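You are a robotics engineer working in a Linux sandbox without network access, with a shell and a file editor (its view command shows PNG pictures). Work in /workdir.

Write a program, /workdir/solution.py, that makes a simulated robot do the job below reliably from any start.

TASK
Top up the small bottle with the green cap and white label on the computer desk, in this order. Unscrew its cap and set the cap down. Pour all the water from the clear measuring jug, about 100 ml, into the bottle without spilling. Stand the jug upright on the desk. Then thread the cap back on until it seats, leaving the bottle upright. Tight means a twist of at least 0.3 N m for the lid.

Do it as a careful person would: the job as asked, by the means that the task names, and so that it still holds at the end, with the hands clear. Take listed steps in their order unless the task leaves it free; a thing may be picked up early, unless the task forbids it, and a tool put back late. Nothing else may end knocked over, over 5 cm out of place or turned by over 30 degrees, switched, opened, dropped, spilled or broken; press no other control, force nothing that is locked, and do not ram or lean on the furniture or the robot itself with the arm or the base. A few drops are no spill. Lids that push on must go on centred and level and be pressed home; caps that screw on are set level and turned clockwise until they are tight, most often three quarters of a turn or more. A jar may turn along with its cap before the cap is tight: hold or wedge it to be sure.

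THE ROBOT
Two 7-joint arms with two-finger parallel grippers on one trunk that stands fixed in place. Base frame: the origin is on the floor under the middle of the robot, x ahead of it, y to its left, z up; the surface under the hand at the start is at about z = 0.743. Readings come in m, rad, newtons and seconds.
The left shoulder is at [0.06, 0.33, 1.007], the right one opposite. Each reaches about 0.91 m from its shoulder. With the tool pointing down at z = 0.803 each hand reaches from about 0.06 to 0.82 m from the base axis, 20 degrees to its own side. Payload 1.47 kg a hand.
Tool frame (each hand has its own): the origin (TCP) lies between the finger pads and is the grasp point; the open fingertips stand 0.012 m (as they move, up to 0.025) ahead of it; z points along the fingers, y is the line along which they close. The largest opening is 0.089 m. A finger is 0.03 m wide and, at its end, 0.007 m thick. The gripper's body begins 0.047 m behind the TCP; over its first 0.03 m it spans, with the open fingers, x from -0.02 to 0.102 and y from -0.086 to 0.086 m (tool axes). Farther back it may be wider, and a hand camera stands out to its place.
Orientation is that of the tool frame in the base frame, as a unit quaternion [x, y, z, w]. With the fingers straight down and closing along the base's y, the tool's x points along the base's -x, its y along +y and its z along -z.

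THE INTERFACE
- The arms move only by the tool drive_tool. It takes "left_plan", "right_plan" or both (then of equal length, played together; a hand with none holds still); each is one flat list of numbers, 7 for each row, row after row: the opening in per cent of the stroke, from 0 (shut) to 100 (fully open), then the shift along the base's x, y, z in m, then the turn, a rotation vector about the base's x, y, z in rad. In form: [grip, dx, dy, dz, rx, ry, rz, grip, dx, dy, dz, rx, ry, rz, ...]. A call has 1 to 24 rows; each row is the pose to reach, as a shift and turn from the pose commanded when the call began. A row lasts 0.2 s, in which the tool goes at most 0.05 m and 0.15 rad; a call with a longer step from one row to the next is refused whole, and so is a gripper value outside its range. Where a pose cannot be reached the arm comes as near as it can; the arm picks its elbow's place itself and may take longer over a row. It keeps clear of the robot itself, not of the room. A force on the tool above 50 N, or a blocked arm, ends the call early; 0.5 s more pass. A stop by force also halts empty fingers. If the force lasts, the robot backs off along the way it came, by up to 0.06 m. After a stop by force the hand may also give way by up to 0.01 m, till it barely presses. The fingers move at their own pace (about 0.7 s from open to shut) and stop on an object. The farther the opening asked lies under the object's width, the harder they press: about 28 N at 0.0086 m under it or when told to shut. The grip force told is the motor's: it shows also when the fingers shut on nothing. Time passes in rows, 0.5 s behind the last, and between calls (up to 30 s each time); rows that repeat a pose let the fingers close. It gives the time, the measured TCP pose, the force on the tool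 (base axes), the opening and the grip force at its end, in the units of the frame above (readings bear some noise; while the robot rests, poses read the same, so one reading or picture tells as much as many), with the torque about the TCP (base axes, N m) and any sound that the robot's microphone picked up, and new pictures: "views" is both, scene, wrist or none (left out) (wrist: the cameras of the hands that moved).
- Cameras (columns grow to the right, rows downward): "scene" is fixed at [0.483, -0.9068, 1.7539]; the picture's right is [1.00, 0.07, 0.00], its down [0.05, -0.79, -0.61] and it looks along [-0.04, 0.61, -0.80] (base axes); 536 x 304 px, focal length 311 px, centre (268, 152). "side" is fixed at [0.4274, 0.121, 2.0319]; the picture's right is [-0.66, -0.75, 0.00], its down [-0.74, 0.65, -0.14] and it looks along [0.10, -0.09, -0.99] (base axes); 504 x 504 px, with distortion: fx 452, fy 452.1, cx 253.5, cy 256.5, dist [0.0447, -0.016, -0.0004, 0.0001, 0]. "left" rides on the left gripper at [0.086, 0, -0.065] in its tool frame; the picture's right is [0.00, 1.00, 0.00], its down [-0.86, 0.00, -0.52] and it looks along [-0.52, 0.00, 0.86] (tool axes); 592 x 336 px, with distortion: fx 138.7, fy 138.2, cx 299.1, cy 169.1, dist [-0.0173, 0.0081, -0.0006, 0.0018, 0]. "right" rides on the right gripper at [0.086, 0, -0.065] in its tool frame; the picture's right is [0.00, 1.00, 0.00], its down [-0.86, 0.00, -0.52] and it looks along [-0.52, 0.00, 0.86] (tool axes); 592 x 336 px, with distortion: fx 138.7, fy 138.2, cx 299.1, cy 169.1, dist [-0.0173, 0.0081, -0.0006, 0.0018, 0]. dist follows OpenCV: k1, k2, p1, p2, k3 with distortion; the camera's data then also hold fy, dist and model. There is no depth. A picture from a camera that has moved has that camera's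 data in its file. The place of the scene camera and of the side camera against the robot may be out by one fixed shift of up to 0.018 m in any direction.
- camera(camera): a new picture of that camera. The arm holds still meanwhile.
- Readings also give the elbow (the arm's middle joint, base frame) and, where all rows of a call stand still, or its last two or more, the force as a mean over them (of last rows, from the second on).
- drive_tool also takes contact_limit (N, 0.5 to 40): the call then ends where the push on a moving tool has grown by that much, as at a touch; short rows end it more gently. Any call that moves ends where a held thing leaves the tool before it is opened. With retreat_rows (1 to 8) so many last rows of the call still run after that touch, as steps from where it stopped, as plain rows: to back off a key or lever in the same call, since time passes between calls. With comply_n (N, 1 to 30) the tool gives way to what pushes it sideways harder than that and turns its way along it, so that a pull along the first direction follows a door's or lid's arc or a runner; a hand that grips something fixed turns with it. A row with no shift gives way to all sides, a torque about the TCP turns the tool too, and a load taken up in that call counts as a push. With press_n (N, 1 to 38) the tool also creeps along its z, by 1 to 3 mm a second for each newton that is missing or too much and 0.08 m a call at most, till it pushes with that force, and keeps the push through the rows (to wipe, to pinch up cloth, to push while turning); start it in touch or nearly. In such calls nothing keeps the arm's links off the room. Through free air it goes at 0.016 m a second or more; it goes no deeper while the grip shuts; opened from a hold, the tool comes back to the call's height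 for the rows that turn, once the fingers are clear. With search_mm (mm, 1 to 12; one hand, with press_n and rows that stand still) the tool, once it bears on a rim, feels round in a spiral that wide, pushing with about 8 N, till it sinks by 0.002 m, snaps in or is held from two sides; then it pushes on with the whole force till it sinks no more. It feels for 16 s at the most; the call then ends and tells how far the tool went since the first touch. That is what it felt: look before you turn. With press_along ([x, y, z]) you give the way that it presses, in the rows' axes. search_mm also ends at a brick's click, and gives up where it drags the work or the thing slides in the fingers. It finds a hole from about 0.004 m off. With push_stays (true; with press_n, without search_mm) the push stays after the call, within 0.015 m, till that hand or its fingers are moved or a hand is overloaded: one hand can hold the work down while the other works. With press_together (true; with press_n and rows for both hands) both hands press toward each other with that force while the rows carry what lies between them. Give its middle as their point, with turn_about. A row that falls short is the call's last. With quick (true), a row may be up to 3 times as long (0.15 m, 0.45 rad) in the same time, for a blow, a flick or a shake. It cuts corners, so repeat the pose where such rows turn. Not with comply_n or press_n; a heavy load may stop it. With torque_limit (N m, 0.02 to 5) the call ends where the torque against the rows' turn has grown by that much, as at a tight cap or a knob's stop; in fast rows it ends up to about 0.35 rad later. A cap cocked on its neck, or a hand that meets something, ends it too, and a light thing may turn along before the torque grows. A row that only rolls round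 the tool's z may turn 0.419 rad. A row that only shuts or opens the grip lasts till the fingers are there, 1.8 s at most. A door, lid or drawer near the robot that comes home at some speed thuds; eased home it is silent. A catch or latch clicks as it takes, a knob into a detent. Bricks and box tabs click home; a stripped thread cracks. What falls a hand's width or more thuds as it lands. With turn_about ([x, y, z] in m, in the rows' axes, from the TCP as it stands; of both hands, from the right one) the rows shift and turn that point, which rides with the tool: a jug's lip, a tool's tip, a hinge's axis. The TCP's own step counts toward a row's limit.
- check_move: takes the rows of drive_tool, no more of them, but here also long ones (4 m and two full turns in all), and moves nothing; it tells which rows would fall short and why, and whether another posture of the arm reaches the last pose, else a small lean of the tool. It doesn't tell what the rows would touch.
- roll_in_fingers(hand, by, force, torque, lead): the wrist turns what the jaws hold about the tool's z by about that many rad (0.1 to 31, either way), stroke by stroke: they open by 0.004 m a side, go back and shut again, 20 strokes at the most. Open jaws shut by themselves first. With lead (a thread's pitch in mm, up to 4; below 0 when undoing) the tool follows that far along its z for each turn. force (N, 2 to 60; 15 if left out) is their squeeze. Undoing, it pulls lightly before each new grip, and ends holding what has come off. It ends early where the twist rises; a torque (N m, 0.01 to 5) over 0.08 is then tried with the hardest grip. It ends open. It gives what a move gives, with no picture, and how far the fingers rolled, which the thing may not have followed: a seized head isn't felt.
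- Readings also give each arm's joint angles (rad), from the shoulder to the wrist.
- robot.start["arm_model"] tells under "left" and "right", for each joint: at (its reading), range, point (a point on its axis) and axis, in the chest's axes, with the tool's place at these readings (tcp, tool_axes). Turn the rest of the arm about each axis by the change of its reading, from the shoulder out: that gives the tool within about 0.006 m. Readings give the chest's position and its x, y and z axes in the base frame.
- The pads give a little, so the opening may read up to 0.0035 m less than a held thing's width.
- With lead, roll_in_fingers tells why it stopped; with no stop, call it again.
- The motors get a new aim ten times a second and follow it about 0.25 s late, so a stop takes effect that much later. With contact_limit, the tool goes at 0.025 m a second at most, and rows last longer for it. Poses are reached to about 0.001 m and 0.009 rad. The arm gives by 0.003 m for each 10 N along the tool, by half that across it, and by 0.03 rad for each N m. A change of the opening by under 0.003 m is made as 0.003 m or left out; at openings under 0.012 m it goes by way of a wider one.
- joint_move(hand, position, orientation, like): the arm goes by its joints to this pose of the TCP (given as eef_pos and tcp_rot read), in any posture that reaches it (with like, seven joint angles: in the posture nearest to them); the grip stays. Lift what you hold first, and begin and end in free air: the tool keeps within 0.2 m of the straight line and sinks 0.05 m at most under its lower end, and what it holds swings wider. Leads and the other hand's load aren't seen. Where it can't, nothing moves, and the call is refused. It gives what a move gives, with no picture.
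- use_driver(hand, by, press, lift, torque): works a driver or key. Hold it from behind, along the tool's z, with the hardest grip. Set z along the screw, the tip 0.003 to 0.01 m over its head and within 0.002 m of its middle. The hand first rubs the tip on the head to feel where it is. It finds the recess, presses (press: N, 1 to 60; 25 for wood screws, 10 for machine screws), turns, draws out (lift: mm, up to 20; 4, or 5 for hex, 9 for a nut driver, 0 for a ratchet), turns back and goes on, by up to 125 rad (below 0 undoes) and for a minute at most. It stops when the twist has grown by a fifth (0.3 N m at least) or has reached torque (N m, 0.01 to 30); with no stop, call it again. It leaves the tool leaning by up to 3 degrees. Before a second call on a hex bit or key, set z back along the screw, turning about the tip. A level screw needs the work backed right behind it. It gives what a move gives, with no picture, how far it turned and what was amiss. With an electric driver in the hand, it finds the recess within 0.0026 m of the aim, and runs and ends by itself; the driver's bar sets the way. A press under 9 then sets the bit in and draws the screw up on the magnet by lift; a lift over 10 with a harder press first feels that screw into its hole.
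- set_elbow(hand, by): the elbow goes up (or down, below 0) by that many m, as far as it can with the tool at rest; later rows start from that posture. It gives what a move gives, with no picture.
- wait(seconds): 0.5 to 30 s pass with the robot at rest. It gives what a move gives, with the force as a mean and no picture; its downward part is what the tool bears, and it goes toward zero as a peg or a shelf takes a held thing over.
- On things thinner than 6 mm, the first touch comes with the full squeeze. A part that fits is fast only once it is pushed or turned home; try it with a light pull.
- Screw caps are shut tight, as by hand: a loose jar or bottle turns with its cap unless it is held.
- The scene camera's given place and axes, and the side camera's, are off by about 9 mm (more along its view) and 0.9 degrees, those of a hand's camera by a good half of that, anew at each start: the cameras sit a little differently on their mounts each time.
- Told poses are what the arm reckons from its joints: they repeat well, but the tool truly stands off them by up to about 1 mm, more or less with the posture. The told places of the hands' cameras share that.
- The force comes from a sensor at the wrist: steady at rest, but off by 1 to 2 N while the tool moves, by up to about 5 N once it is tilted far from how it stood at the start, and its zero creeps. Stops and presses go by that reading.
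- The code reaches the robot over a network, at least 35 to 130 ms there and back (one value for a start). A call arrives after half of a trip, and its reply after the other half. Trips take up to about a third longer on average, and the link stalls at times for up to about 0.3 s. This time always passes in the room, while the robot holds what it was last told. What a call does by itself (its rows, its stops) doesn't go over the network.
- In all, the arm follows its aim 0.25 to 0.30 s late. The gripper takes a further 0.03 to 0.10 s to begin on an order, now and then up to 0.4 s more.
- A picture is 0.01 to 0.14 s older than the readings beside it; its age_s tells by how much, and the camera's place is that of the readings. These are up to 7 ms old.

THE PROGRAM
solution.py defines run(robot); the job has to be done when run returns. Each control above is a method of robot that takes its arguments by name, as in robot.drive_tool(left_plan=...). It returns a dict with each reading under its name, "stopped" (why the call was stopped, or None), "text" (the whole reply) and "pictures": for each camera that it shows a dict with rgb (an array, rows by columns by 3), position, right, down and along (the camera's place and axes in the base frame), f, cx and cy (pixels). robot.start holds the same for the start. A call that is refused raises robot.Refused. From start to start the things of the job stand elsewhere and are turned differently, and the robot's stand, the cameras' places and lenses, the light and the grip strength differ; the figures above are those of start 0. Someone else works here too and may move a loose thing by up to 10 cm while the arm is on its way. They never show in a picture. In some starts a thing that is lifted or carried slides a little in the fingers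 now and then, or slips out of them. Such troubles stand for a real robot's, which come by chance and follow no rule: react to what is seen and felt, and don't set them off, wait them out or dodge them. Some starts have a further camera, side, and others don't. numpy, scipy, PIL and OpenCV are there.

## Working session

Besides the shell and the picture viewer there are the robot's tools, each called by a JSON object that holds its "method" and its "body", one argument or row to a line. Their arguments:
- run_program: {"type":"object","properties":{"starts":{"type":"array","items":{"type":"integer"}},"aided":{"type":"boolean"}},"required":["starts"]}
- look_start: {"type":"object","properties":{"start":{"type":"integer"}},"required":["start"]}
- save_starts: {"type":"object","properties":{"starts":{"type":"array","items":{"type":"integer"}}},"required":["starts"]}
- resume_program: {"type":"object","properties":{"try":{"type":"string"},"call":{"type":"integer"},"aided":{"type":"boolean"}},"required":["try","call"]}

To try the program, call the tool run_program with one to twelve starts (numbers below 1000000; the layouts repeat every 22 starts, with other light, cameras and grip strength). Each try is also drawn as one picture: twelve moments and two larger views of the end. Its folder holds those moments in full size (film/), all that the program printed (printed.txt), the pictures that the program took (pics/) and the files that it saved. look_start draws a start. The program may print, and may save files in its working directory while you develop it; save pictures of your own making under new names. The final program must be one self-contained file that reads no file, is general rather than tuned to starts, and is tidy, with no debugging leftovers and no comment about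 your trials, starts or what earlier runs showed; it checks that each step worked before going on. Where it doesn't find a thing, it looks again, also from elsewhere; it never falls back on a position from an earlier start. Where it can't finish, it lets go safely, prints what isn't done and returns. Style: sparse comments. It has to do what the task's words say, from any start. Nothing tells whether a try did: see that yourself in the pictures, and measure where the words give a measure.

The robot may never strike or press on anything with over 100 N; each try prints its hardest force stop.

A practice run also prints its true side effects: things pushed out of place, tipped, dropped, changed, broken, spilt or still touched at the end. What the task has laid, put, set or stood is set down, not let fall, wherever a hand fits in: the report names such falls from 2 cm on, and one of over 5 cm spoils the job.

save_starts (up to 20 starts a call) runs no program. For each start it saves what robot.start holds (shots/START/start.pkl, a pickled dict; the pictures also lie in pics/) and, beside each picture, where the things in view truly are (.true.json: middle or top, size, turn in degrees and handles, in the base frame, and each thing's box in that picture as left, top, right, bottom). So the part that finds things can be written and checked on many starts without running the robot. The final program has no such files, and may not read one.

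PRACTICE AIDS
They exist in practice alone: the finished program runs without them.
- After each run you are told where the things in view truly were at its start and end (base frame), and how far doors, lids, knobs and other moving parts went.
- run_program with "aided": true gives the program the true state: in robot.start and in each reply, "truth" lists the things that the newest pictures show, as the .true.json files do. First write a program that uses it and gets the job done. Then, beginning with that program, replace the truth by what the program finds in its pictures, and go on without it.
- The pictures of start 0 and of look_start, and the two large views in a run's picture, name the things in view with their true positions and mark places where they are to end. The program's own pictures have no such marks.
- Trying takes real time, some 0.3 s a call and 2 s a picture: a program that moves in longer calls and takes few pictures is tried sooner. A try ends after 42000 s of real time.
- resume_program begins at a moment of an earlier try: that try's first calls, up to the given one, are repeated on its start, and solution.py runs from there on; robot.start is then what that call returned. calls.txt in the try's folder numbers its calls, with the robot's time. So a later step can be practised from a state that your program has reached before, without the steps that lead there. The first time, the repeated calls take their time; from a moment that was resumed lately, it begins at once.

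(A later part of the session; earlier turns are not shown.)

```bash
cd /workdir && cat mk.sh && wc -l src/*.py && cat src/p1_base.py
```

```text
cd /workdir; cat src/p*.py > dev/main.py; if [ -n "$1" ]; then cat dev/main.py "$@" > solution.py; else cp dev/main.py solution.py; fi; python3 -c "import ast;ast.parse(open('solution.py').read())"
   66 src/p1_base.py
  195 src/p2_hand.py
  112 src/p3_cap.py
  143 src/p4_jug.py
  514 src/p6_job.py
 1030 total
"""Top up the green-capped bottle from the measuring jug.

The right hand holds the bottle from the side; the left hand works the cap and the jug.
"""
import itertools
import time

import cv2
import numpy as np
from scipy import ndimage
from scipy.optimize import least_squares
from scipy.spatial.transform import Rotation

DEG = np.pi / 180
X, Y, UP = np.eye(3)

DESK = 0.743
BOTTLE_R, NECK_R, NECK_TOP = 0.031, 0.0195, DESK + 0.123
CAP_R, CAP_H, CAP_TOP = 0.023, 0.020, DESK + 0.126


class GiveUp(Exception):
    pass


class Slipped(GiveUp):
    pass


def unit(vector):
    return vector / max(np.linalg.norm(vector), 1e-9)


def wrap(angle, lowest=-np.pi):
    return (angle - lowest) % (2 * np.pi) + lowest


def heading(angle):
    return np.array([np.cos(angle), np.sin(angle), 0.0])


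def rot(vector):
    return Rotation.from_rotvec(vector).as_matrix()


def rotvec(matrix):
    return Rotation.from_matrix(matrix).as_rotvec()


def down(angle):
    """Tool pointing down, its camera on the side of that heading."""
    return np.column_stack([heading(angle), np.cross(-UP, heading(angle)), -UP])


def at_height(point, z):
    return np.array([point[0], point[1], z])


def apart(a, b):
    return float(np.hypot(a[0] - b[0], a[1] - b[1]))


def circle(count):
    return np.array([heading(a) for a in np.arange(count) * 2 * np.pi / count])
```

```bash
cd /workdir && cat src/p2_hand.py
```

```text
# ---------------------------------------------------------------- motion

SHOULDER, WRIST_BACK, WRIST_ASIDE, REACH = np.array([0.06, 0.33, 1.007]), 0.247, 0.076, 0.625
YAW_RANGE = 165 * DEG, 525 * DEG

# With its elbow swung inward this far, the left arm is clear of both the wall and the right arm.
SWINGS = 24 * DEG, 64 * DEG
ELBOW_IN = [1.9, 0.8, -1.5, 1.9, 0.8, 1.3, -2.5]


def to_wrist(place, pointing=-UP):
    """From the left shoulder to its wrist, for this place and direction of the tool."""
    arm = place - WRIST_BACK * pointing - SHOULDER
    return arm - WRIST_ASIDE * unit(arm - (arm @ pointing) * pointing)


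def leaning(place, yaw):
    """Tool pointing down, leaning toward the left shoulder as far as the reach asks."""
    hinge = unit(np.cross(place - SHOULDER, UP))
    for lean in np.arange(0, 40, 2) * DEG:
        axes = rot(lean * hinge) @ down(yaw)
        if np.linalg.norm(to_wrist(place, axes[:, 2])) < REACH:
            break
    return axes


def paced(path, step, turn, start=0.0, end=1.0):
    """Poses along a path, at most this far apart, starting and ending gently."""
    times = np.linspace(start, end, 101)
    poses = [path(t) for t in times]
    efforts = [max(np.linalg.norm(b[0] - a[0]) / step, np.linalg.norm(rotvec(b[1] @ a[1].T)) / turn, 1e-6)
               for a, b in zip(poses, poses[1:])]
    effort = np.cumsum([0] + efforts)
    shares = np.cumsum([0.3, 0.7] + [1] * int(max(effort[-1] - 1, 0)) + [0.7, 0.3])
    return [path(t) for t in np.interp(shares / shares[-1] * effort[-1], effort, times)]


class Linkage:
    """A model of an arm; its swing is the elbow's angle to the right from its highest place."""

    def __init__(self, model, chest, angles):
        self.model, self.chest = {key: np.array(value) for key, value in model.items()}, np.array(chest)
        self.set(angles)

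    def set(self, angles):
        turn, shift, points, hinges = np.eye(3), self.chest, [], []
        for point, axis, change in zip(self.model["point"], self.model["axis"], angles - self.model["at"]):
            points.append(turn @ point + shift)
            hinges.append(turn @ axis)
            turn = turn @ rot(unit(axis) * change)
            shift = points[-1] - turn @ point
        self.angles, self.elbow = angles, points[3]
        self.place, self.axes = turn @ self.model["tcp"] + shift, turn @ self.model["tool_axes"].T
        self.rates = np.hstack([np.cross(hinges, self.place - points), hinges]).T
        line = unit(points[5] - points[1])
        aside = unit(np.cross(line, UP))
        self.swing = np.arctan2(*np.array([aside, np.cross(aside, line)]) @ (self.elbow - points[1]))

    def reach(self, place, axes):
        for _ in range(2):
            miss = np.r_[place - self.place, rotvec(axes @ self.axes.T)]
            self.set(self.angles + np.linalg.lstsq(self.rates, miss, rcond=0.01)[0])
        return self.swing

    def swing_to(self, goal):
        place, axes = self.place, self.axes
        for _ in range(16):
            angles, swing, idle = self.angles, self.swing, np.linalg.svd(self.rates)[2][-1]
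            self.set(angles + 0.001 * idle)
            self.set(angles + idle * np.clip((goal - swing) * 0.001 / (self.swing - swing), -0.2, 0.2))
            self.reach(place, axes)


class Hand:
    """One arm, driven by absolute poses. Its yaw counts full turns, as the wrist has to."""

    def __init__(self, robot, name):
        self.robot, self.name, self.reply = robot, name, robot.start
        self.grip, self.yaw, self.mount = 100.0, np.pi, np.zeros(6)
        self.set_aim(*self.pose())

    def read(self, what):
        return np.array(self.reply[f"{self.name}_{what}"])

    def pose(self):
        return self.read("eef_pos"), Rotation.from_quat(self.read("tcp_rot")).as_matrix()

    def set_aim(self, place, axes):
        self.place, self.axes = place, axes
        self.yaw += wrap(np.arctan2(axes[1, 0], axes[0, 0]) - self.yaw)

    def follow(self, poses, unbroken=False, **options):
        """Drive through the poses; False if the arm was stopped or fell short."""
        while poses:
            count = 1
            while count < min(24, len(poses)) and np.linalg.norm(rotvec(poses[count][1] @ self.axes.T)) < 2.7:
                count += 1
            if self.name == "left" and not unbroken:
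                count = self.ready_elbow(poses[:count])
            part, poses = poses[:count], poses[count:]
            plan = [float(v) for place, axes in part
                    for v in (self.grip, *(place - self.place), *rotvec(axes @ self.axes.T))]
            self.reply = self.robot.drive_tool(**{f"{self.name}_plan": plan}, **options)
            stopped, reached = self.reply["stopped"] or "", self.pose()
            if "row's line" in stopped:
                way = unit(part[-1][0] - self.place)
                self.set_aim(self.place + way * (way @ (reached[0] - self.place)), self.axes)
                return False
            if stopped or "out of reach" in self.reply["text"]:
                self.set_aim(*reached)
                if "left the tool" in stopped:
                    raise Slipped(f"something slipped out of the {self.name} hand")
                return False
            place, axes = part[-1]
            self.set_aim(at_height(place, reached[0][2] - 0.0015) if "press_n" in options else place, axes)
        return True

    def move(self, place=None, yaw=None, axes=None, step=0.04, turn=0.14, **options):
        shift = np.zeros(3) if place is None else place - self.place
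        spin = 0.0 if yaw is None else yaw - self.yaw
        if axes is None:
            axes = self.axes if yaw is None else down(yaw)
        lean = rotvec(rot(-spin * UP) @ axes @ self.axes.T)
        count = int(max(np.linalg.norm(shift) / step, (abs(spin) + np.linalg.norm(lean)) / turn)) + 1
        return self.follow([(self.place + shift * t, rot(spin * t * UP) @ rot(lean * t) @ self.axes)
                            for t in np.arange(1, count + 1) / count], **options)

    def go(self, *args, **options):
        """A move through free air, which has to arrive."""
        if not self.move(*args, **options):
            raise GiveUp(f"the {self.name} hand did not get where it was sent")
        place, axes = self.place, self.axes
        if np.linalg.norm(self.pose()[0] - place) > 0.002:
            self.set_aim(self.pose()[0], axes)
            self.move(place)

    def reposture(self, place, axes, like):
        self.reply = self.robot.joint_move(hand=self.name, position=place.tolist(), like=[float(v) for v in like],
                                           orientation=Rotation.from_matrix(axes).as_quat().tolist())
        self.set_aim(*self.pose())
        if self.reply["stopped"]:
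            raise GiveUp(f"the {self.name} arm was stopped on its way")
        self.set_aim(place, axes)

    def linkage(self):
        return Linkage(self.robot.start["arm_model"][self.name], self.reply["chest position"], self.read("joint angles"))

    def ready_elbow(self, poses):
        """Set the elbow so that it stays within its swings on the way; for how many of the poses it will."""
        arm = self.linkage()
        swings = [arm.swing]
        for pose in poses:
            if np.ptp(swings + [arm.reach(*pose)]) > np.ptp(SWINGS) and len(swings) > 1:
                break
            swings.append(arm.swing)
        if min(swings) < SWINGS[0] - 3 * DEG or max(swings) > SWINGS[1] + 3 * DEG:
            self.swing_elbow(np.mean(SWINGS) + swings[0] - (min(swings) + max(swings)) / 2)
        return len(swings) - 1

    def swing_elbow(self, goal):
        for _ in range(3):
            arm = self.linkage()
            swing, height = arm.swing, arm.elbow[2]
            # Only a move by the joints takes the elbow over its highest place to a chosen side.
            if abs(swing) < 6 * DEG:
                arm.swing_to(12 * DEG)
                note("cross", swing / DEG)
                self.reposture(self.place, self.axes, arm.angles)
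                continue
            arm.swing_to(goal if swing > 0 else 0)
            self.reply = self.robot.set_elbow(hand=self.name, by=float(arm.elbow[2] - height + 0.01 * (swing < 0)))
            note("swing", swing / DEG, goal / DEG, self.linkage().swing / DEG)
            if swing > 0:
                return

    def rest(self, rows=2, **options):
        return self.follow([(self.place, self.axes)] * rows, unbroken=True, **options)

    def jaws(self, percent):
        self.grip = percent
        self.rest()
        return float(self.read("width"))

    def load(self):
        self.rest(3)
        return -float(self.read("mean force")[2])

    def picture(self):
        time.sleep(0.25)
        return self.robot.camera(camera=self.name)["pictures"][self.name]

    def look(self):
        return View(self.picture(), self.mount)
```

```bash
cd /workdir && sed -n 1,420p src/p6_job.py
```

```text
# ---------------------------------------------------------------- the job

HOLD = np.array([0, -0.008, -0.053])
HOLD_AXES = rot(-0.1 * X) @ np.column_stack([UP, X, Y])
HOLD_POSTURE = [0.3, 0.3, -0.2, 2.3, 1.6, 1.7, -2.6]

# Between these yaws the left fingers stay clear of the right hand's camera.
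CAP_YAWS = 405 * DEG, 495 * DEG
CAP_GRIP, CAP_OPEN, STROKE_RISE = 0.005, 64, 0.001
SNUG, TIGHT = 0.45, 0.7
TRAVEL_Z = DESK + 0.19
GRIPPER_OUTLINE = np.vstack([grid([-0.02, 0.02], [-0.08, -0.04, 0.04, 0.08], [0]),
                             grid([-0.055, 0.06, 0.105], [-0.022, 0.022], [0])])

# One finger goes inside the jug's back wall, the other outside its handle.
JUG_GRASP = JUG_HOLD, down(-90 * DEG)
JUG_OPEN, JUG_SPAN = 75, 0.0498
CARRY = 0.035
POUR_YAW, POUR_BEARING = 385 * DEG, 70 * DEG
ABOVE_MOUTH, AT_MOUTH = 0.014 * heading(POUR_YAW) + 0.024 * UP, 0.012 * heading(POUR_YAW) + 0.0035 * UP
LIFTED, BESIDE, ABOVE, READY, POURING, EMPTIED = range(6)
TILTS = np.array([0, 15, 50, 57, 91, 118]) * DEG


class Job:
    def __init__(self, robot):
        self.robot = robot
        self.left, self.right = Hand(robot, "left"), Hand(robot, "right")
        self.bottle = self.cap = self.spot = self.jug = self.jug_yaw = self.held = None
        self.full_weight = self.tare = 0.0
        self.grasp = JUG_GRASP
        self.survey = []

    # The bottle; self.bottle is the top of its cap when that is on.

    def spot_bottle(self, pictures):
        for name in ("left", "right", "side", "scene"):
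            if name in pictures:
                for top, _ in caps_in(View(pictures[name]), CAP_TOP, SEALED_CAP):
                    return top
        for view in self.look_around():
            for top, _ in caps_in(view, CAP_TOP, SEALED_CAP):
                return top
        raise GiveUp("the bottle was not found")

    def look_around(self):
        self.hover(at_height(self.left.place, max(self.left.place[2], DESK + 0.25)), self.left.yaw)
        for x, y in ((0.45, 0.0), (0.5, -0.08), (0.48, 0.08)):
            self.hover(np.array([x, y, DESK + 0.3]), self.left.yaw)
            yield self.left.look()

    def hover(self, place, yaw):
        self.left.go(place, yaw, leaning(place, yaw))

    def find_bottle(self):
        """Circle the cap, which also tells how the left camera sits on its mount."""
        left = self.left
        top = self.spot_bottle(self.robot.start["pictures"])
        self.right.reposture(top + HOLD + [0, -0.17, 0.15], HOLD_AXES, HOLD_POSTURE)
        self.right.go(top + HOLD + [0, -0.15, 0.03])
        over = top + [0.02, 0.03, 0.16]
        left.reposture(over, leaning(over, 200 * DEG), ELBOW_IN)
        for _ in range(4):
            pictures, extents = [], []
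            for yaw, offset in ((200, [0.03, -0.02, 0.16]), (280, [0.01, 0.04, 0.075]),
                                (365, [0.06, -0.04, 0.09]), (450, [0.02, 0, 0.07])):
                self.hover(top - down(yaw * DEG) @ offset, yaw * DEG)
                picture = left.picture()
                for top, seen in caps_in(View(picture), CAP_TOP, SEALED_CAP)[:1]:
                    pictures.append(picture)
                    extents.append(seen)
            if len(pictures) < 3:
                top = self.spot_bottle({})
                continue
            mount, fitted, misfit = fit_mount(pictures, extents, top)
            note("mount", mount * 1000, fitted, misfit, len(pictures))
            if misfit < 0.9:
                left.mount, self.bottle = mount, fitted
                self.survey = [View(picture, mount) for picture in pictures]
                return
        raise GiveUp("the bottle's place could not be measured")

    def recheck_bottle(self):
        """Look at the closed bottle again; how far it is from where it was."""
        before = self.bottle
        found = caps_in(self.left.look(), CAP_TOP, SEALED_CAP)
        self.bottle = found[0][0] if found else self.spot_bottle({})
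        return apart(before, self.bottle)

    def watch_bottle(self):
        self.hover(self.bottle + [0, -0.02, 0.07], 450 * DEG)

    def hold_bottle(self):
        right = self.right
        for _ in range(5):
            right.go(self.bottle + HOLD + [0, -0.1, 0.02])
            right.go(self.bottle + HOLD + [0, -0.055, 0.004], step=0.02)
            if (self.recheck_bottle() < 0.004 and right.move(self.bottle + HOLD, contact_limit=5)
                    and self.recheck_bottle() < 0.004):
                right.jaws(74)
                if abs(right.jaws(0) - 2 * BOTTLE_R) < 0.005:
                    self.draw_bottle_near()
                    if self.recheck_bottle() < 0.006:
                        self.cap = self.bottle
                        return
                right.jaws(100)
            right.go(right.place + [0, -0.06, 0.01], step=0.02)
            right.go(np.array([right.place[0], min(right.place[1], self.bottle[1] - 0.11), right.place[2]]))
            self.watch_bottle()
            self.recheck_bottle()
        raise GiveUp("the bottle could not be held")

    def draw_bottle_near(self):
        """Slide the held bottle toward the left arm if that can barely reach it."""
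        lack = np.linalg.norm(to_wrist(self.bottle + 0.07 * UP)) - REACH
        if lack > 0.008:
            shift = lack * unit(at_height(SHOULDER - self.bottle, 0))
            self.right.go(self.right.place + shift, contact_limit=8)
            self.bottle = self.bottle + shift
            self.watch_bottle()

    # The cap; self.cap is the middle of its top where it was last seen or put.

    def shut_on_cap(self):
        return abs(self.left.jaws(0) - 2 * CAP_R) < 0.003

    def unscrew_cap(self):
        left = self.left
        place = self.bottle + CAP_GRIP * UP
        left.grip = CAP_OPEN
        left.go(at_height(place, TRAVEL_Z), CAP_YAWS[0])
        left.go(place + 0.028 * UP)
        left.go(place, contact_limit=4)
        for stroke in range(1, 13):
            if not self.shut_on_cap():
                raise Slipped("the cap is not between the fingers")
            place = place + STROKE_RISE * UP * (stroke <= 5)
            left.move(place, CAP_YAWS[1])
            if stroke >= 4:
                if left.move(place + 0.012 * UP, step=0.0012, contact_limit=3):
                    self.held = "cap"
                    left.go(at_height(place, TRAVEL_Z), step=0.02)
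                    return
                left.move(place)
            left.jaws(CAP_OPEN)
            left.go(place, CAP_YAWS[0])
        raise GiveUp("the cap did not come off")

    def room_for_hand(self, places):
        """For each place on the desk, the best yaw for the left hand there and the gap around it."""
        handle = heading(self.jug_yaw)
        things = [(self.bottle, 0.045), (self.jug, 0.06), (self.jug - 0.05 * handle, 0.022),
                  (self.jug + 0.08 * handle, 0.022)]
        things += [(self.bottle + [x, y, 0], 0.05) for x in (-0.04, 0.04) for y in (-0.07, -0.14, -0.21, -0.28)]
        yaws = np.arange(200, 500, 15) * DEG
        points = places[:, None, None] + np.array([GRIPPER_OUTLINE @ down(yaw).T for yaw in yaws])
        gaps = np.min([np.linalg.norm((points - middle)[..., :2], axis=-1).min(-1) - r for middle, r in things], 0)
        choice = (np.minimum(gaps, 0.035) - 0.003 * np.abs(yaws - 400 * DEG)).argmax(1)
        return yaws[choice], gaps[np.arange(len(places)), choice]

    def free_spot(self):
        """Bare desk, away from the wall and the monitor, to which the cap need not pass over the jug."""
        plan = Plan(self.survey)
        bare = plan.wood > 0.5
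        usable = plan.around(bare, 0, 0.042) > 0.985
        usable &= plan.POINTS[..., 0] < np.percentile(plan.POINTS[bare][:, 0], 2) + 0.32
        usable &= plan.POINTS[..., 1] < np.percentile(plan.POINTS[bare][:, 1], 98) - 0.14
        usable &= np.linalg.norm((plan.POINTS - SHOULDER)[..., :2], axis=-1) < 0.67
        places = plan.POINTS[usable]
        yaws, gaps = self.room_for_hand(places)
        if not (gaps > 0.008).any():
            raise GiveUp("there is no free place for the cap")
        passing = np.linalg.norm((np.linspace(self.bottle, places, 12) - self.jug)[..., :2], axis=-1).min(0)
        worth = (3 * np.minimum(gaps, 0.025) + 0.04 * plan.around(bare, 0, 0.07)[usable] + np.minimum(passing, 0.085)
                 - 0.15 * np.linalg.norm((places - self.bottle)[:, :2], axis=1) + (gaps > 0.008))
        note("spot", places[worth.argmax()], yaws[worth.argmax()] / DEG, gaps[worth.argmax()])
        return places[worth.argmax()], yaws[worth.argmax()]

    def rise(self):
        self.left.go(at_height(self.left.place, max(self.left.place[2], TRAVEL_Z)), step=0.02)

    def touch_down(self, place):
        """Lower the load; whether something bears it with the tool about at place."""
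        left = self.left
        for limit in (2.5, 4):
            if (left.move(place + 0.005 * UP, step=0.005, contact_limit=limit)
                    and left.move(place - 0.01 * UP, step=0.001, contact_limit=limit)):
                return False
            note("touch", (left.place - place) * 1000)
            if left.place[2] < place[2] + 0.006:
                return True
            left.move(left.place + 0.006 * UP)
        return False

    def take_cap(self):
        """Get the cap into the hand, from the desk or from the bottle."""
        left = self.left
        for _ in range(6):
            if self.held == "cap":
                return
            if apart(self.cap, self.bottle) < BOTTLE_R:
                self.unscrew_cap()
                continue
            yaw = self.room_for_hand(self.cap[None])[0][0]
            left.grip = CAP_OPEN + 6
            self.rise()
            self.hover(at_height(self.cap, TRAVEL_Z), yaw)
            if self.find_cap() > 0.008 or not left.move(self.cap + 0.04 * UP, yaw, contact_limit=4):
                continue
            if self.find_cap() > 0.004 or not left.move(self.cap + CAP_GRIP * UP, contact_limit=4):
                continue
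            if self.shut_on_cap():
                self.held = "cap"
                self.rise()
            else:
                left.jaws(CAP_OPEN + 6)
        if self.held != "cap":
            raise GiveUp("the cap could not be picked up")

    def find_cap(self):
        """Look for the cap on the desk and on the bottle; how far it is from where it was."""
        for view in itertools.chain([self.left.look()], self.look_around()):
            tops = [top for top, _ in caps_in(view, CAP_TOP + 0.004, LOOSE_CAP) if apart(top, self.bottle) < 0.015]
            tops += [top for top, _ in caps_in(view, DESK + CAP_H, LOOSE_CAP)]
            if tops:
                moved, self.cap = apart(tops[0], self.cap), tops[0]
                note("cap", self.cap, moved)
                return moved
        raise GiveUp("the cap was not found")

    def set_cap_down(self):
        left = self.left
        self.take_cap()
        for _ in range(3):
            spot, yaw = self.spot
            left.go(at_height(spot, TRAVEL_Z), yaw)
            if self.touch_down(spot + (CAP_H + CAP_GRIP) * UP):
                left.jaws(CAP_OPEN)
                self.cap, self.held = spot + CAP_H * UP, None
                self.rise()
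                return
            self.survey = list(self.look_around())
            self.survey_desk()
        raise GiveUp("the desk was not felt under the cap")

    def seat_cap(self):
        """Set the held cap on the neck; whether it sank as far as the thread."""
        left = self.left
        seat = self.bottle + (CAP_GRIP + 0.003) * UP
        left.go(at_height(seat, TRAVEL_Z), CAP_YAWS[1])
        offset, misfit = fit_held_cap(left.look(), left.pose()[0] - CAP_GRIP * UP, heading(left.yaw))
        note("held cap", offset * 1000, misfit)
        if misfit < 1.5:
            seat = seat - offset
        left.go(seat + 0.028 * UP)
        left.move(seat - 0.008 * UP, step=0.0016, contact_limit=2.5)
        note("seat", (left.place - seat) * 1000)
        if left.place[2] > seat[2] + 0.006:
            left.rest(3, press_n=5, search_mm=5)
            left.set_aim(left.pose()[0] - 0.0015 * UP, left.axes)
            note("searched", (left.pose()[0] - seat) * 1000)
        return left.place[2] < seat[2] + 0.006

    def turn_cap_home(self):
        """Turn the cap clockwise until it resists; how far it went."""
        left = self.left
        for stroke in range(10):
            free = left.move(yaw=CAP_YAWS[0], turn=0.1, press_n=4, torque_limit=SNUG)
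            note("screw", (CAP_YAWS[1] - left.yaw) / DEG, left.read("moment"), left.read("contact_force"), (left.pose()[0] - self.bottle) * 1000)
            if not free:
                return stroke * np.ptp(CAP_YAWS) + CAP_YAWS[1] - left.yaw
            left.jaws(CAP_OPEN)
            left.go(self.bottle + (CAP_GRIP + 0.002) * UP, CAP_YAWS[1])
            if not self.shut_on_cap():
                raise Slipped("the cap is not on the neck")
        return 0.0

    def tighten_cap(self):
        """Twist on by small steps and let go; the twist that the cap bore."""
        left = self.left
        for _ in range(12):
            left.follow([(left.place, down(left.yaw - 1.5 * DEG))] * 3)
            twist = left.read("moment")[2]
            note("twist", twist)
            if twist > TIGHT:
                break
        left.jaws(CAP_OPEN)
        return twist - left.read("moment")[2]

    def screw_cap_on(self):
        for _ in range(4):
            self.take_cap()
            if self.seat_cap():
                self.cap, self.held = self.bottle, None
                if self.turn_cap_home() > 150 * DEG and self.tighten_cap() > SNUG:
                    self.rise()
                    return
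                self.left.jaws(CAP_OPEN)
            self.rise()
        raise GiveUp("the cap did not get tight")

    # The jug; self.jug is the middle of its base where it stands on the desk.

    def find_jug(self, afresh=False):
        for look_again in (afresh, True, True):
            if look_again:
                self.survey = list(self.look_around())
            for guess in Plan(self.survey).jug_guesses():
                if apart(guess, self.bottle) < 0.07 or apart(guess, SHOULDER) > 0.75:
                    continue
                views = []
                for yaw in (450 * DEG, 360 * DEG):
                    self.hover(guess - 0.035 * heading(yaw) + 0.23 * UP, yaw)
                    views.append(self.left.look())
                base, yaw, score = fit_jug(views, guess)
                note("jug", base, yaw / DEG, score)
                if score > 0.5:
                    self.jug, self.jug_yaw = base, wrap(yaw, YAW_RANGE[0] + 90 * DEG)
                    self.survey += views
                    return
        raise GiveUp("the jug was not found")

    def survey_desk(self):
        self.find_jug()
        self.spot = self.free_spot()

    def grasp_pose(self):
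        turn = rot(self.jug_yaw * UP)
        return self.jug + turn @ self.grasp[0], turn @ self.grasp[1]

    def close_in_on_jug(self, wary):
        """Bring the open fingers down over the handle, looking on the way; False if the jug is not there."""
        left, views = self.left, []
        for offset in ([0.04, 0.04, 0.215], JUG_HOLD + 0.06 * UP):
            self.hover(self.jug + rot(self.jug_yaw * UP) @ offset, self.jug_yaw - 90 * DEG)
            views.append(left.look())
            base, yaw, score = fit_jug(views, self.jug, self.jug_yaw, 0.003)
            latest = Edges(views[-1], 1.5).lines(base + JUG_LINES @ rot(yaw * UP).T)
            note("jug near", base, yaw / DEG, score, latest)
            if score < 0.38 or latest < 0.25:
                return False
            self.jug, self.jug_yaw = base, yaw
        place, axes = self.grasp_pose()
        left.go(place + 0.048 * UP, axes=axes)
        if not left.move(place, contact_limit=3):
            return False
        rims = [self.jug + (HELD_RIM + HELD_GLINT + 0.0007 * k * UP) @ rot(self.jug_yaw * UP).T for k in range(-3, 4)]
        there = Edges(left.look(), 1.5).lines(np.array(rims)).max()
        note("there", there)
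        return there > 0.3 or not wary

    def take_jug(self):
        left = self.left
        self.grasp = JUG_GRASP
        for attempt in range(5):
            left.grip = JUG_OPEN
            if self.close_in_on_jug(wary=attempt == 0):
                self.tare = left.load()
                left.jaws(58)
                if abs(left.jaws(0) - JUG_SPAN) < 0.003:
                    self.held = "jug"
                    left.go(self.jug_way(LIFTED)[0], step=0.01)
                    self.full_weight = max(left.load() - self.tare, self.full_weight)
                    return
                left.jaws(JUG_OPEN)
            self.rise()
            self.find_jug(afresh=True)
        raise GiveUp("the jug could not be picked up")

    def jug_way(self, stage):
        """The tool's pose at or between the stages from LIFTED, round the bottle, to EMPTIED."""
        t, mouth = min(stage, BESIDE), at_height(self.bottle, NECK_TOP)
        bearing = wrap(np.arctan2(*(self.jug - self.bottle)[1::-1]), -90 * DEG)
        far = apart(self.jug, self.bottle)
        radius = np.interp(t, [0, 0.15, 1], [far, max(far, 0.16), 0.15])
        base = at_height(self.bottle, DESK + CARRY) + radius * heading(bearing + (POUR_BEARING - bearing) * t)
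        upright = rot(np.interp(t, [0.1, 1], [self.jug_yaw, POUR_YAW]) * UP)
        lip = base + upright @ LIP
        nearer, lower = np.clip([stage - BESIDE, stage - ABOVE], 0, 1)
        lip += (mouth + ABOVE_MOUTH - lip) * [nearer, nearer, nearer ** 2] + (AT_MOUTH - ABOVE_MOUTH) * lower
        jug = upright @ rot(-t * np.interp(stage, range(len(TILTS)), TILTS) * Y)
        return lip + jug @ (self.grasp[0] - LIP), jug @ self.grasp[1]

    def jug_has_slid(self):
        """Look at the held jug and take note of how it now sits in the fingers."""
        place, axes = self.left.pose()
        jug = axes @ self.grasp[1].T
        base = place - jug @ self.grasp[0]
        new_base, new_jug, score = fit_held_jug(self.left.look(), base, jug)
        note("held jug", (new_base - base + (new_jug - jug) @ LIP) @ jug * 1000, rotvec(jug.T @ new_jug) / DEG, score, self.left.read("width"))
        if score < 1.2 or np.linalg.norm(new_base - base + (new_jug - jug) @ LIP) < 0.0035:
            return False
        self.grasp = new_jug.T @ (place - new_base), new_jug.T @ axes
        return True

    def make_up_for_slides(self, stage):
        for _ in range(3):
            if not self.jug_has_slid():
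                return
            place, axes = self.jug_way(stage)
            self.left.go(place, axes=axes, step=0.005, turn=0.025)

    def carry(self, poses, **options):
        if not self.left.follow(poses, **options):
            raise GiveUp("the jug could not be moved as planned")
        note("carry", self.left.linkage().swing / DEG, (self.left.pose()[0] - self.left.place) * 1000, self.left.read("contact_force"))

    def pour(self):
        self.take_jug()
        for stage, step, turn in ((BESIDE, 0.025, 0.12), (ABOVE, 0.02, 0.07), (READY, 0.006, 0.03)):
            self.carry(paced(self.jug_way, step, turn, stage - 1, stage), unbroken=stage == READY)
            if stage == ABOVE:
                self.left.swing_elbow(SWINGS[0])
            self.make_up_for_slides(stage)
        # A brisk, unbroken tilt keeps the stream together.
        stages = np.r_[np.linspace(READY, POURING, 25)[1:], np.linspace(POURING, EMPTIED, 11)[1:], [EMPTIED] * 12]
        self.carry([self.jug_way(stage) for stage in stages], unbroken=True)

    def carry_jug_back(self):
        left = self.left
```

```bash
cd /workdir && sed -n 420,520p src/p6_job.py; cat src/p3_cap.py
```

```text
        left = self.left
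        stages = np.linspace(LIFTED, EMPTIED, 201)
        stage = stages[np.argmin([np.linalg.norm(place - left.place) + 0.1 * np.linalg.norm(axes - left.axes)
                                  for place, axes in map(self.jug_way, stages)])]
        for goal in (POURING, (POURING + READY) / 2, ABOVE, BESIDE, LIFTED):
            if goal < stage:
                self.carry(paced(self.jug_way, 0.025, 0.12, stage, goal))
                stage = goal

    def stand_jug(self):
        left = self.left
        if self.held != "jug":
            self.take_jug()
        self.carry_jug_back()
        for _ in range(4):
            self.make_up_for_slides(LIFTED)
            weight = left.load() - self.tare
            note("weights", self.full_weight, weight)
            if self.touch_down(self.grasp_pose()[0]):
                left.jaws(62)
                left.jaws(JUG_OPEN)
                self.held = None
                self.rise()
                return weight
            left.go(self.jug_way(LIFTED)[0], step=0.01)
        raise GiveUp("the desk was not felt under the jug")

    def put_jug_back(self):
        weight = self.stand_jug()
        self.hover(self.jug + rot(self.jug_yaw * UP) @ [0.04, 0.04, 0.215], self.left.yaw)
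        base, yaw, score = fit_jug([self.left.look()], self.jug, self.jug_yaw, 0.012)
        note("stood", (base - self.jug) * 1000, score)
        if score < 0.38:
            self.find_jug(afresh=True)
        if weight > self.full_weight - 0.2:
            raise GiveUp("the jug is no lighter than before")

    # Mishaps and the end.

    def after_slip(self):
        lost, self.held = self.held, None
        self.left.jaws(JUG_OPEN if lost == "jug" else CAP_OPEN)
        self.rise()
        if lost == "jug":
            self.find_jug(afresh=True)
        else:
            self.find_cap()

    def attempt(self, step):
        for _ in range(3):
            try:
                return step()
            except Slipped:
                note("SLIP", self.held)
                self.after_slip()
        raise GiveUp("things keep slipping out of the hand")

    def free_left_hand(self):
        if self.held == "jug":
            self.stand_jug()
        if self.held == "cap":
            self.rise()
            self.set_cap_down()
        self.left.jaws(max(self.left.grip, CAP_OPEN))
        self.rise()
        self.hover(at_height(self.left.place, max(self.left.place[2], TRAVEL_Z + 0.05)), self.left.yaw)

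    def free_right_hand(self):
        right = self.right
        if right.grip < 100:
            right.jaws(74)
            right.jaws(100)
            right.go(right.place + [0, -0.08, 0.005], step=0.015)
            right.go(right.place + [0, -0.06, 0.03])


def run(robot):
    job = Job(robot)
    steps = [(job.find_bottle, "find the bottle"), (job.hold_bottle, "hold the bottle"),
             (job.survey_desk, "find the jug"), (job.take_cap, "unscrew the cap"),
             (job.set_cap_down, "set the cap down"), (job.pour, "pour the water"),
             (job.put_jug_back, "stand the emptied jug on the desk"), (job.screw_cap_on, "screw the cap on")]
    for done, (step, _) in enumerate(steps):
        note("STEP", _)
        try:
            job.attempt(step)
        except (GiveUp, robot.Refused) as trouble:
            print(f"Stopped: {trouble}. Not done: {', '.join(name for _, name in steps[done:])}.")
            break
    for step in (job.free_left_hand, job.free_right_hand):
        try:
            step()
        except (GiveUp, robot.Refused) as trouble:
            print(f"A hand is not clear: {trouble}.")

# ---------------------------------------------------------------- seeing the cap

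class View:
    """A picture with its camera; mount is the shift and turn by which the camera sits off."""

    def __init__(self, picture, mount=np.zeros(6)):
        told = np.column_stack([picture["right"], picture["down"], picture["along"]])
        self.rgb = picture["rgb"]
        self.origin = picture["position"] + told @ mount[:3]
        self.axes = told @ rot(mount[3:])
        self.focal = np.array([picture["f"], picture.get("fy", picture["f"])])
        self.centre = np.array([picture["cx"], picture["cy"]]) - 0.5
        self.dist = np.array(picture.get("dist", np.zeros(5)), float)

    def project(self, points):
        q = (points - self.origin) @ self.axes
        depth = np.maximum(q[..., 2], 0.3 * np.hypot(q[..., 0], q[..., 1]) + 1e-6)
        x, y = q[..., 0] / depth, q[..., 1] / depth
        k1, k2, p1, p2, k3 = self.dist
        r = x * x + y * y
        gain = 1 + r * (k1 + r * (k2 + r * k3))
        bent = [x * gain + 2 * p1 * x * y + p2 * (r + 2 * x * x), y * gain + p1 * (r + 2 * y * y) + 2 * p2 * x * y]
        return np.stack(bent, -1) * self.focal + self.centre

    def on_plane(self, pixel, z):
        flat = cv2.undistortPoints(((pixel - self.centre) / self.focal).reshape(1, 1, 2), np.eye(3), self.dist)
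        ray = self.axes @ np.append(flat, 1)
        return self.origin + ray * (z - self.origin[2]) / min(ray[2], -1e-3)


RING, WAYS = circle(96), circle(32)[:, :2]


def blur(image, sigma):
    return cv2.GaussianBlur(image.astype(np.float32), (0, 0), sigma)


def extent(pixels):
    """How far an outline reaches in each direction."""
    return (pixels @ WAYS.T).max(0)


def green_outlines(rgb):
    red, green, blue = blur(rgb, 0.7).transpose(2, 0, 1)
    excess = green - red
    labels, _ = ndimage.label((excess > 0.35 * green) & (excess > 14) & (blue < 0.9 * green) & (blue > 0.8 * red))
    outlines = []
    for number, box in enumerate(ndimage.find_objects(labels), 1):
        box = tuple(slice(max(s.start - 4, 0), s.stop + 4) for s in box)
        mask, local = labels[box] == number, excess[box]
        if mask.sum() < 12:
            continue
        inner = ndimage.binary_erosion(mask, iterations=2)
        inner = inner if inner.any() else mask
        outer = ~ndimage.binary_dilation(mask, iterations=2)
        full = blur(local * inner, 2.5) / np.maximum(blur(inner, 2.5), 1e-6)
        none = blur(local * outer, 2.0) / np.maximum(blur(outer, 2.0), 1e-6)
        share = np.where(inner, 1, np.where(outer, 0, (local - none) / np.maximum(full - none, 10)))
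        fine = cv2.resize(share.astype(np.float32), None, fx=6, fy=6) > 0.5
        contours = cv2.findContours(fine.astype(np.uint8), cv2.RETR_EXTERNAL, cv2.CHAIN_APPROX_NONE)[0]
        contour = max(contours, key=len)
        if fine.sum() > 0.7 * cv2.contourArea(cv2.convexHull(contour)):
            outlines.append((contour[:, 0] + 0.5) / 6 - 0.5 + [box[1].start, box[0].start])
    return outlines


# Off the bottle, the cap's lower edge lies in its own shade.
SEALED_CAP = np.vstack([RING * (CAP_R - 0.001), RING * CAP_R - 0.001 * UP, RING * CAP_R - CAP_H * UP,
                        RING * 0.0215 - 0.025 * UP])
LOOSE_CAP = np.vstack([RING * (CAP_R + 0.0003), RING * CAP_R - 0.0165 * UP])


def caps_in(view, z, shape):
    """Green things shaped like the cap with its top at height z, as (top, extent), best first."""
    found = []
    for outline in green_outlines(view.rgb):
        seen = extent(outline)
        guess = view.on_plane((outline.min(0) + outline.max(0)) / 2, z - CAP_H / 2)
        if not (0.2 < guess[0] < 0.9 and abs(guess[1]) < 0.6):
            continue
        fit = least_squares(lambda xy: extent(view.project(at_height(xy, z) + shape)) - seen, guess[:2],
                            x_scale=0.001, loss="soft_l1", f_scale=0.5)
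        misfit = np.abs(fit.fun).mean() / (0.8 + 0.03 * np.ptp(outline, axis=0).mean())
        if misfit < 1:
            found.append((misfit, at_height(fit.x, z), seen))
    return [item[1:] for item in sorted(found, key=lambda item: item[0])]


def fit_held_cap(view, top, toward):
    """How far the cap between the fingers is off its expected top, and the misfit in pixels."""
    def outline(x):
        return extent(view.project(top + x[0] * toward + x[1] * UP + LOOSE_CAP))

    seen = min((extent(pixels) for pixels in green_outlines(view.rgb)), default=np.zeros(len(WAYS)),
               key=lambda reaches: np.abs(reaches - outline([0, 0])).mean())
    fit = least_squares(lambda x: np.r_[outline(x) - seen, x / [0.006, 0.003]], np.zeros(2),
                        x_scale=0.001, loss="soft_l1", f_scale=0.5)
    return fit.x[0] * toward + fit.x[1] * UP, np.abs(fit.fun[:-2]).mean()


def fit_mount(pictures, extents, top):
    """Mount of a hand camera and place of the cap from several pictures, with the misfit in pixels."""
    def errors(x):
        shape = at_height(x[6:8], CAP_TOP) + SEALED_CAP
        misses = [(extent(View(p, x[:6]).project(shape)) + x[8] - e) / 0.5 for p, e in zip(pictures, extents)]
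        return np.concatenate(misses + [x[:3] / 0.006, x[3:6] / 0.008, x[8:] / 0.3])

    fit = least_squares(errors, np.r_[np.zeros(6), top[:2], 0], x_scale=[0.001] * 8 + [0.1], loss="soft_l1")
    worst = np.abs(fit.fun[:-7]).reshape(len(pictures), -1).mean(1).max() * 0.5
    return fit.x[:6], at_height(fit.x[6:8], CAP_TOP), worst
```

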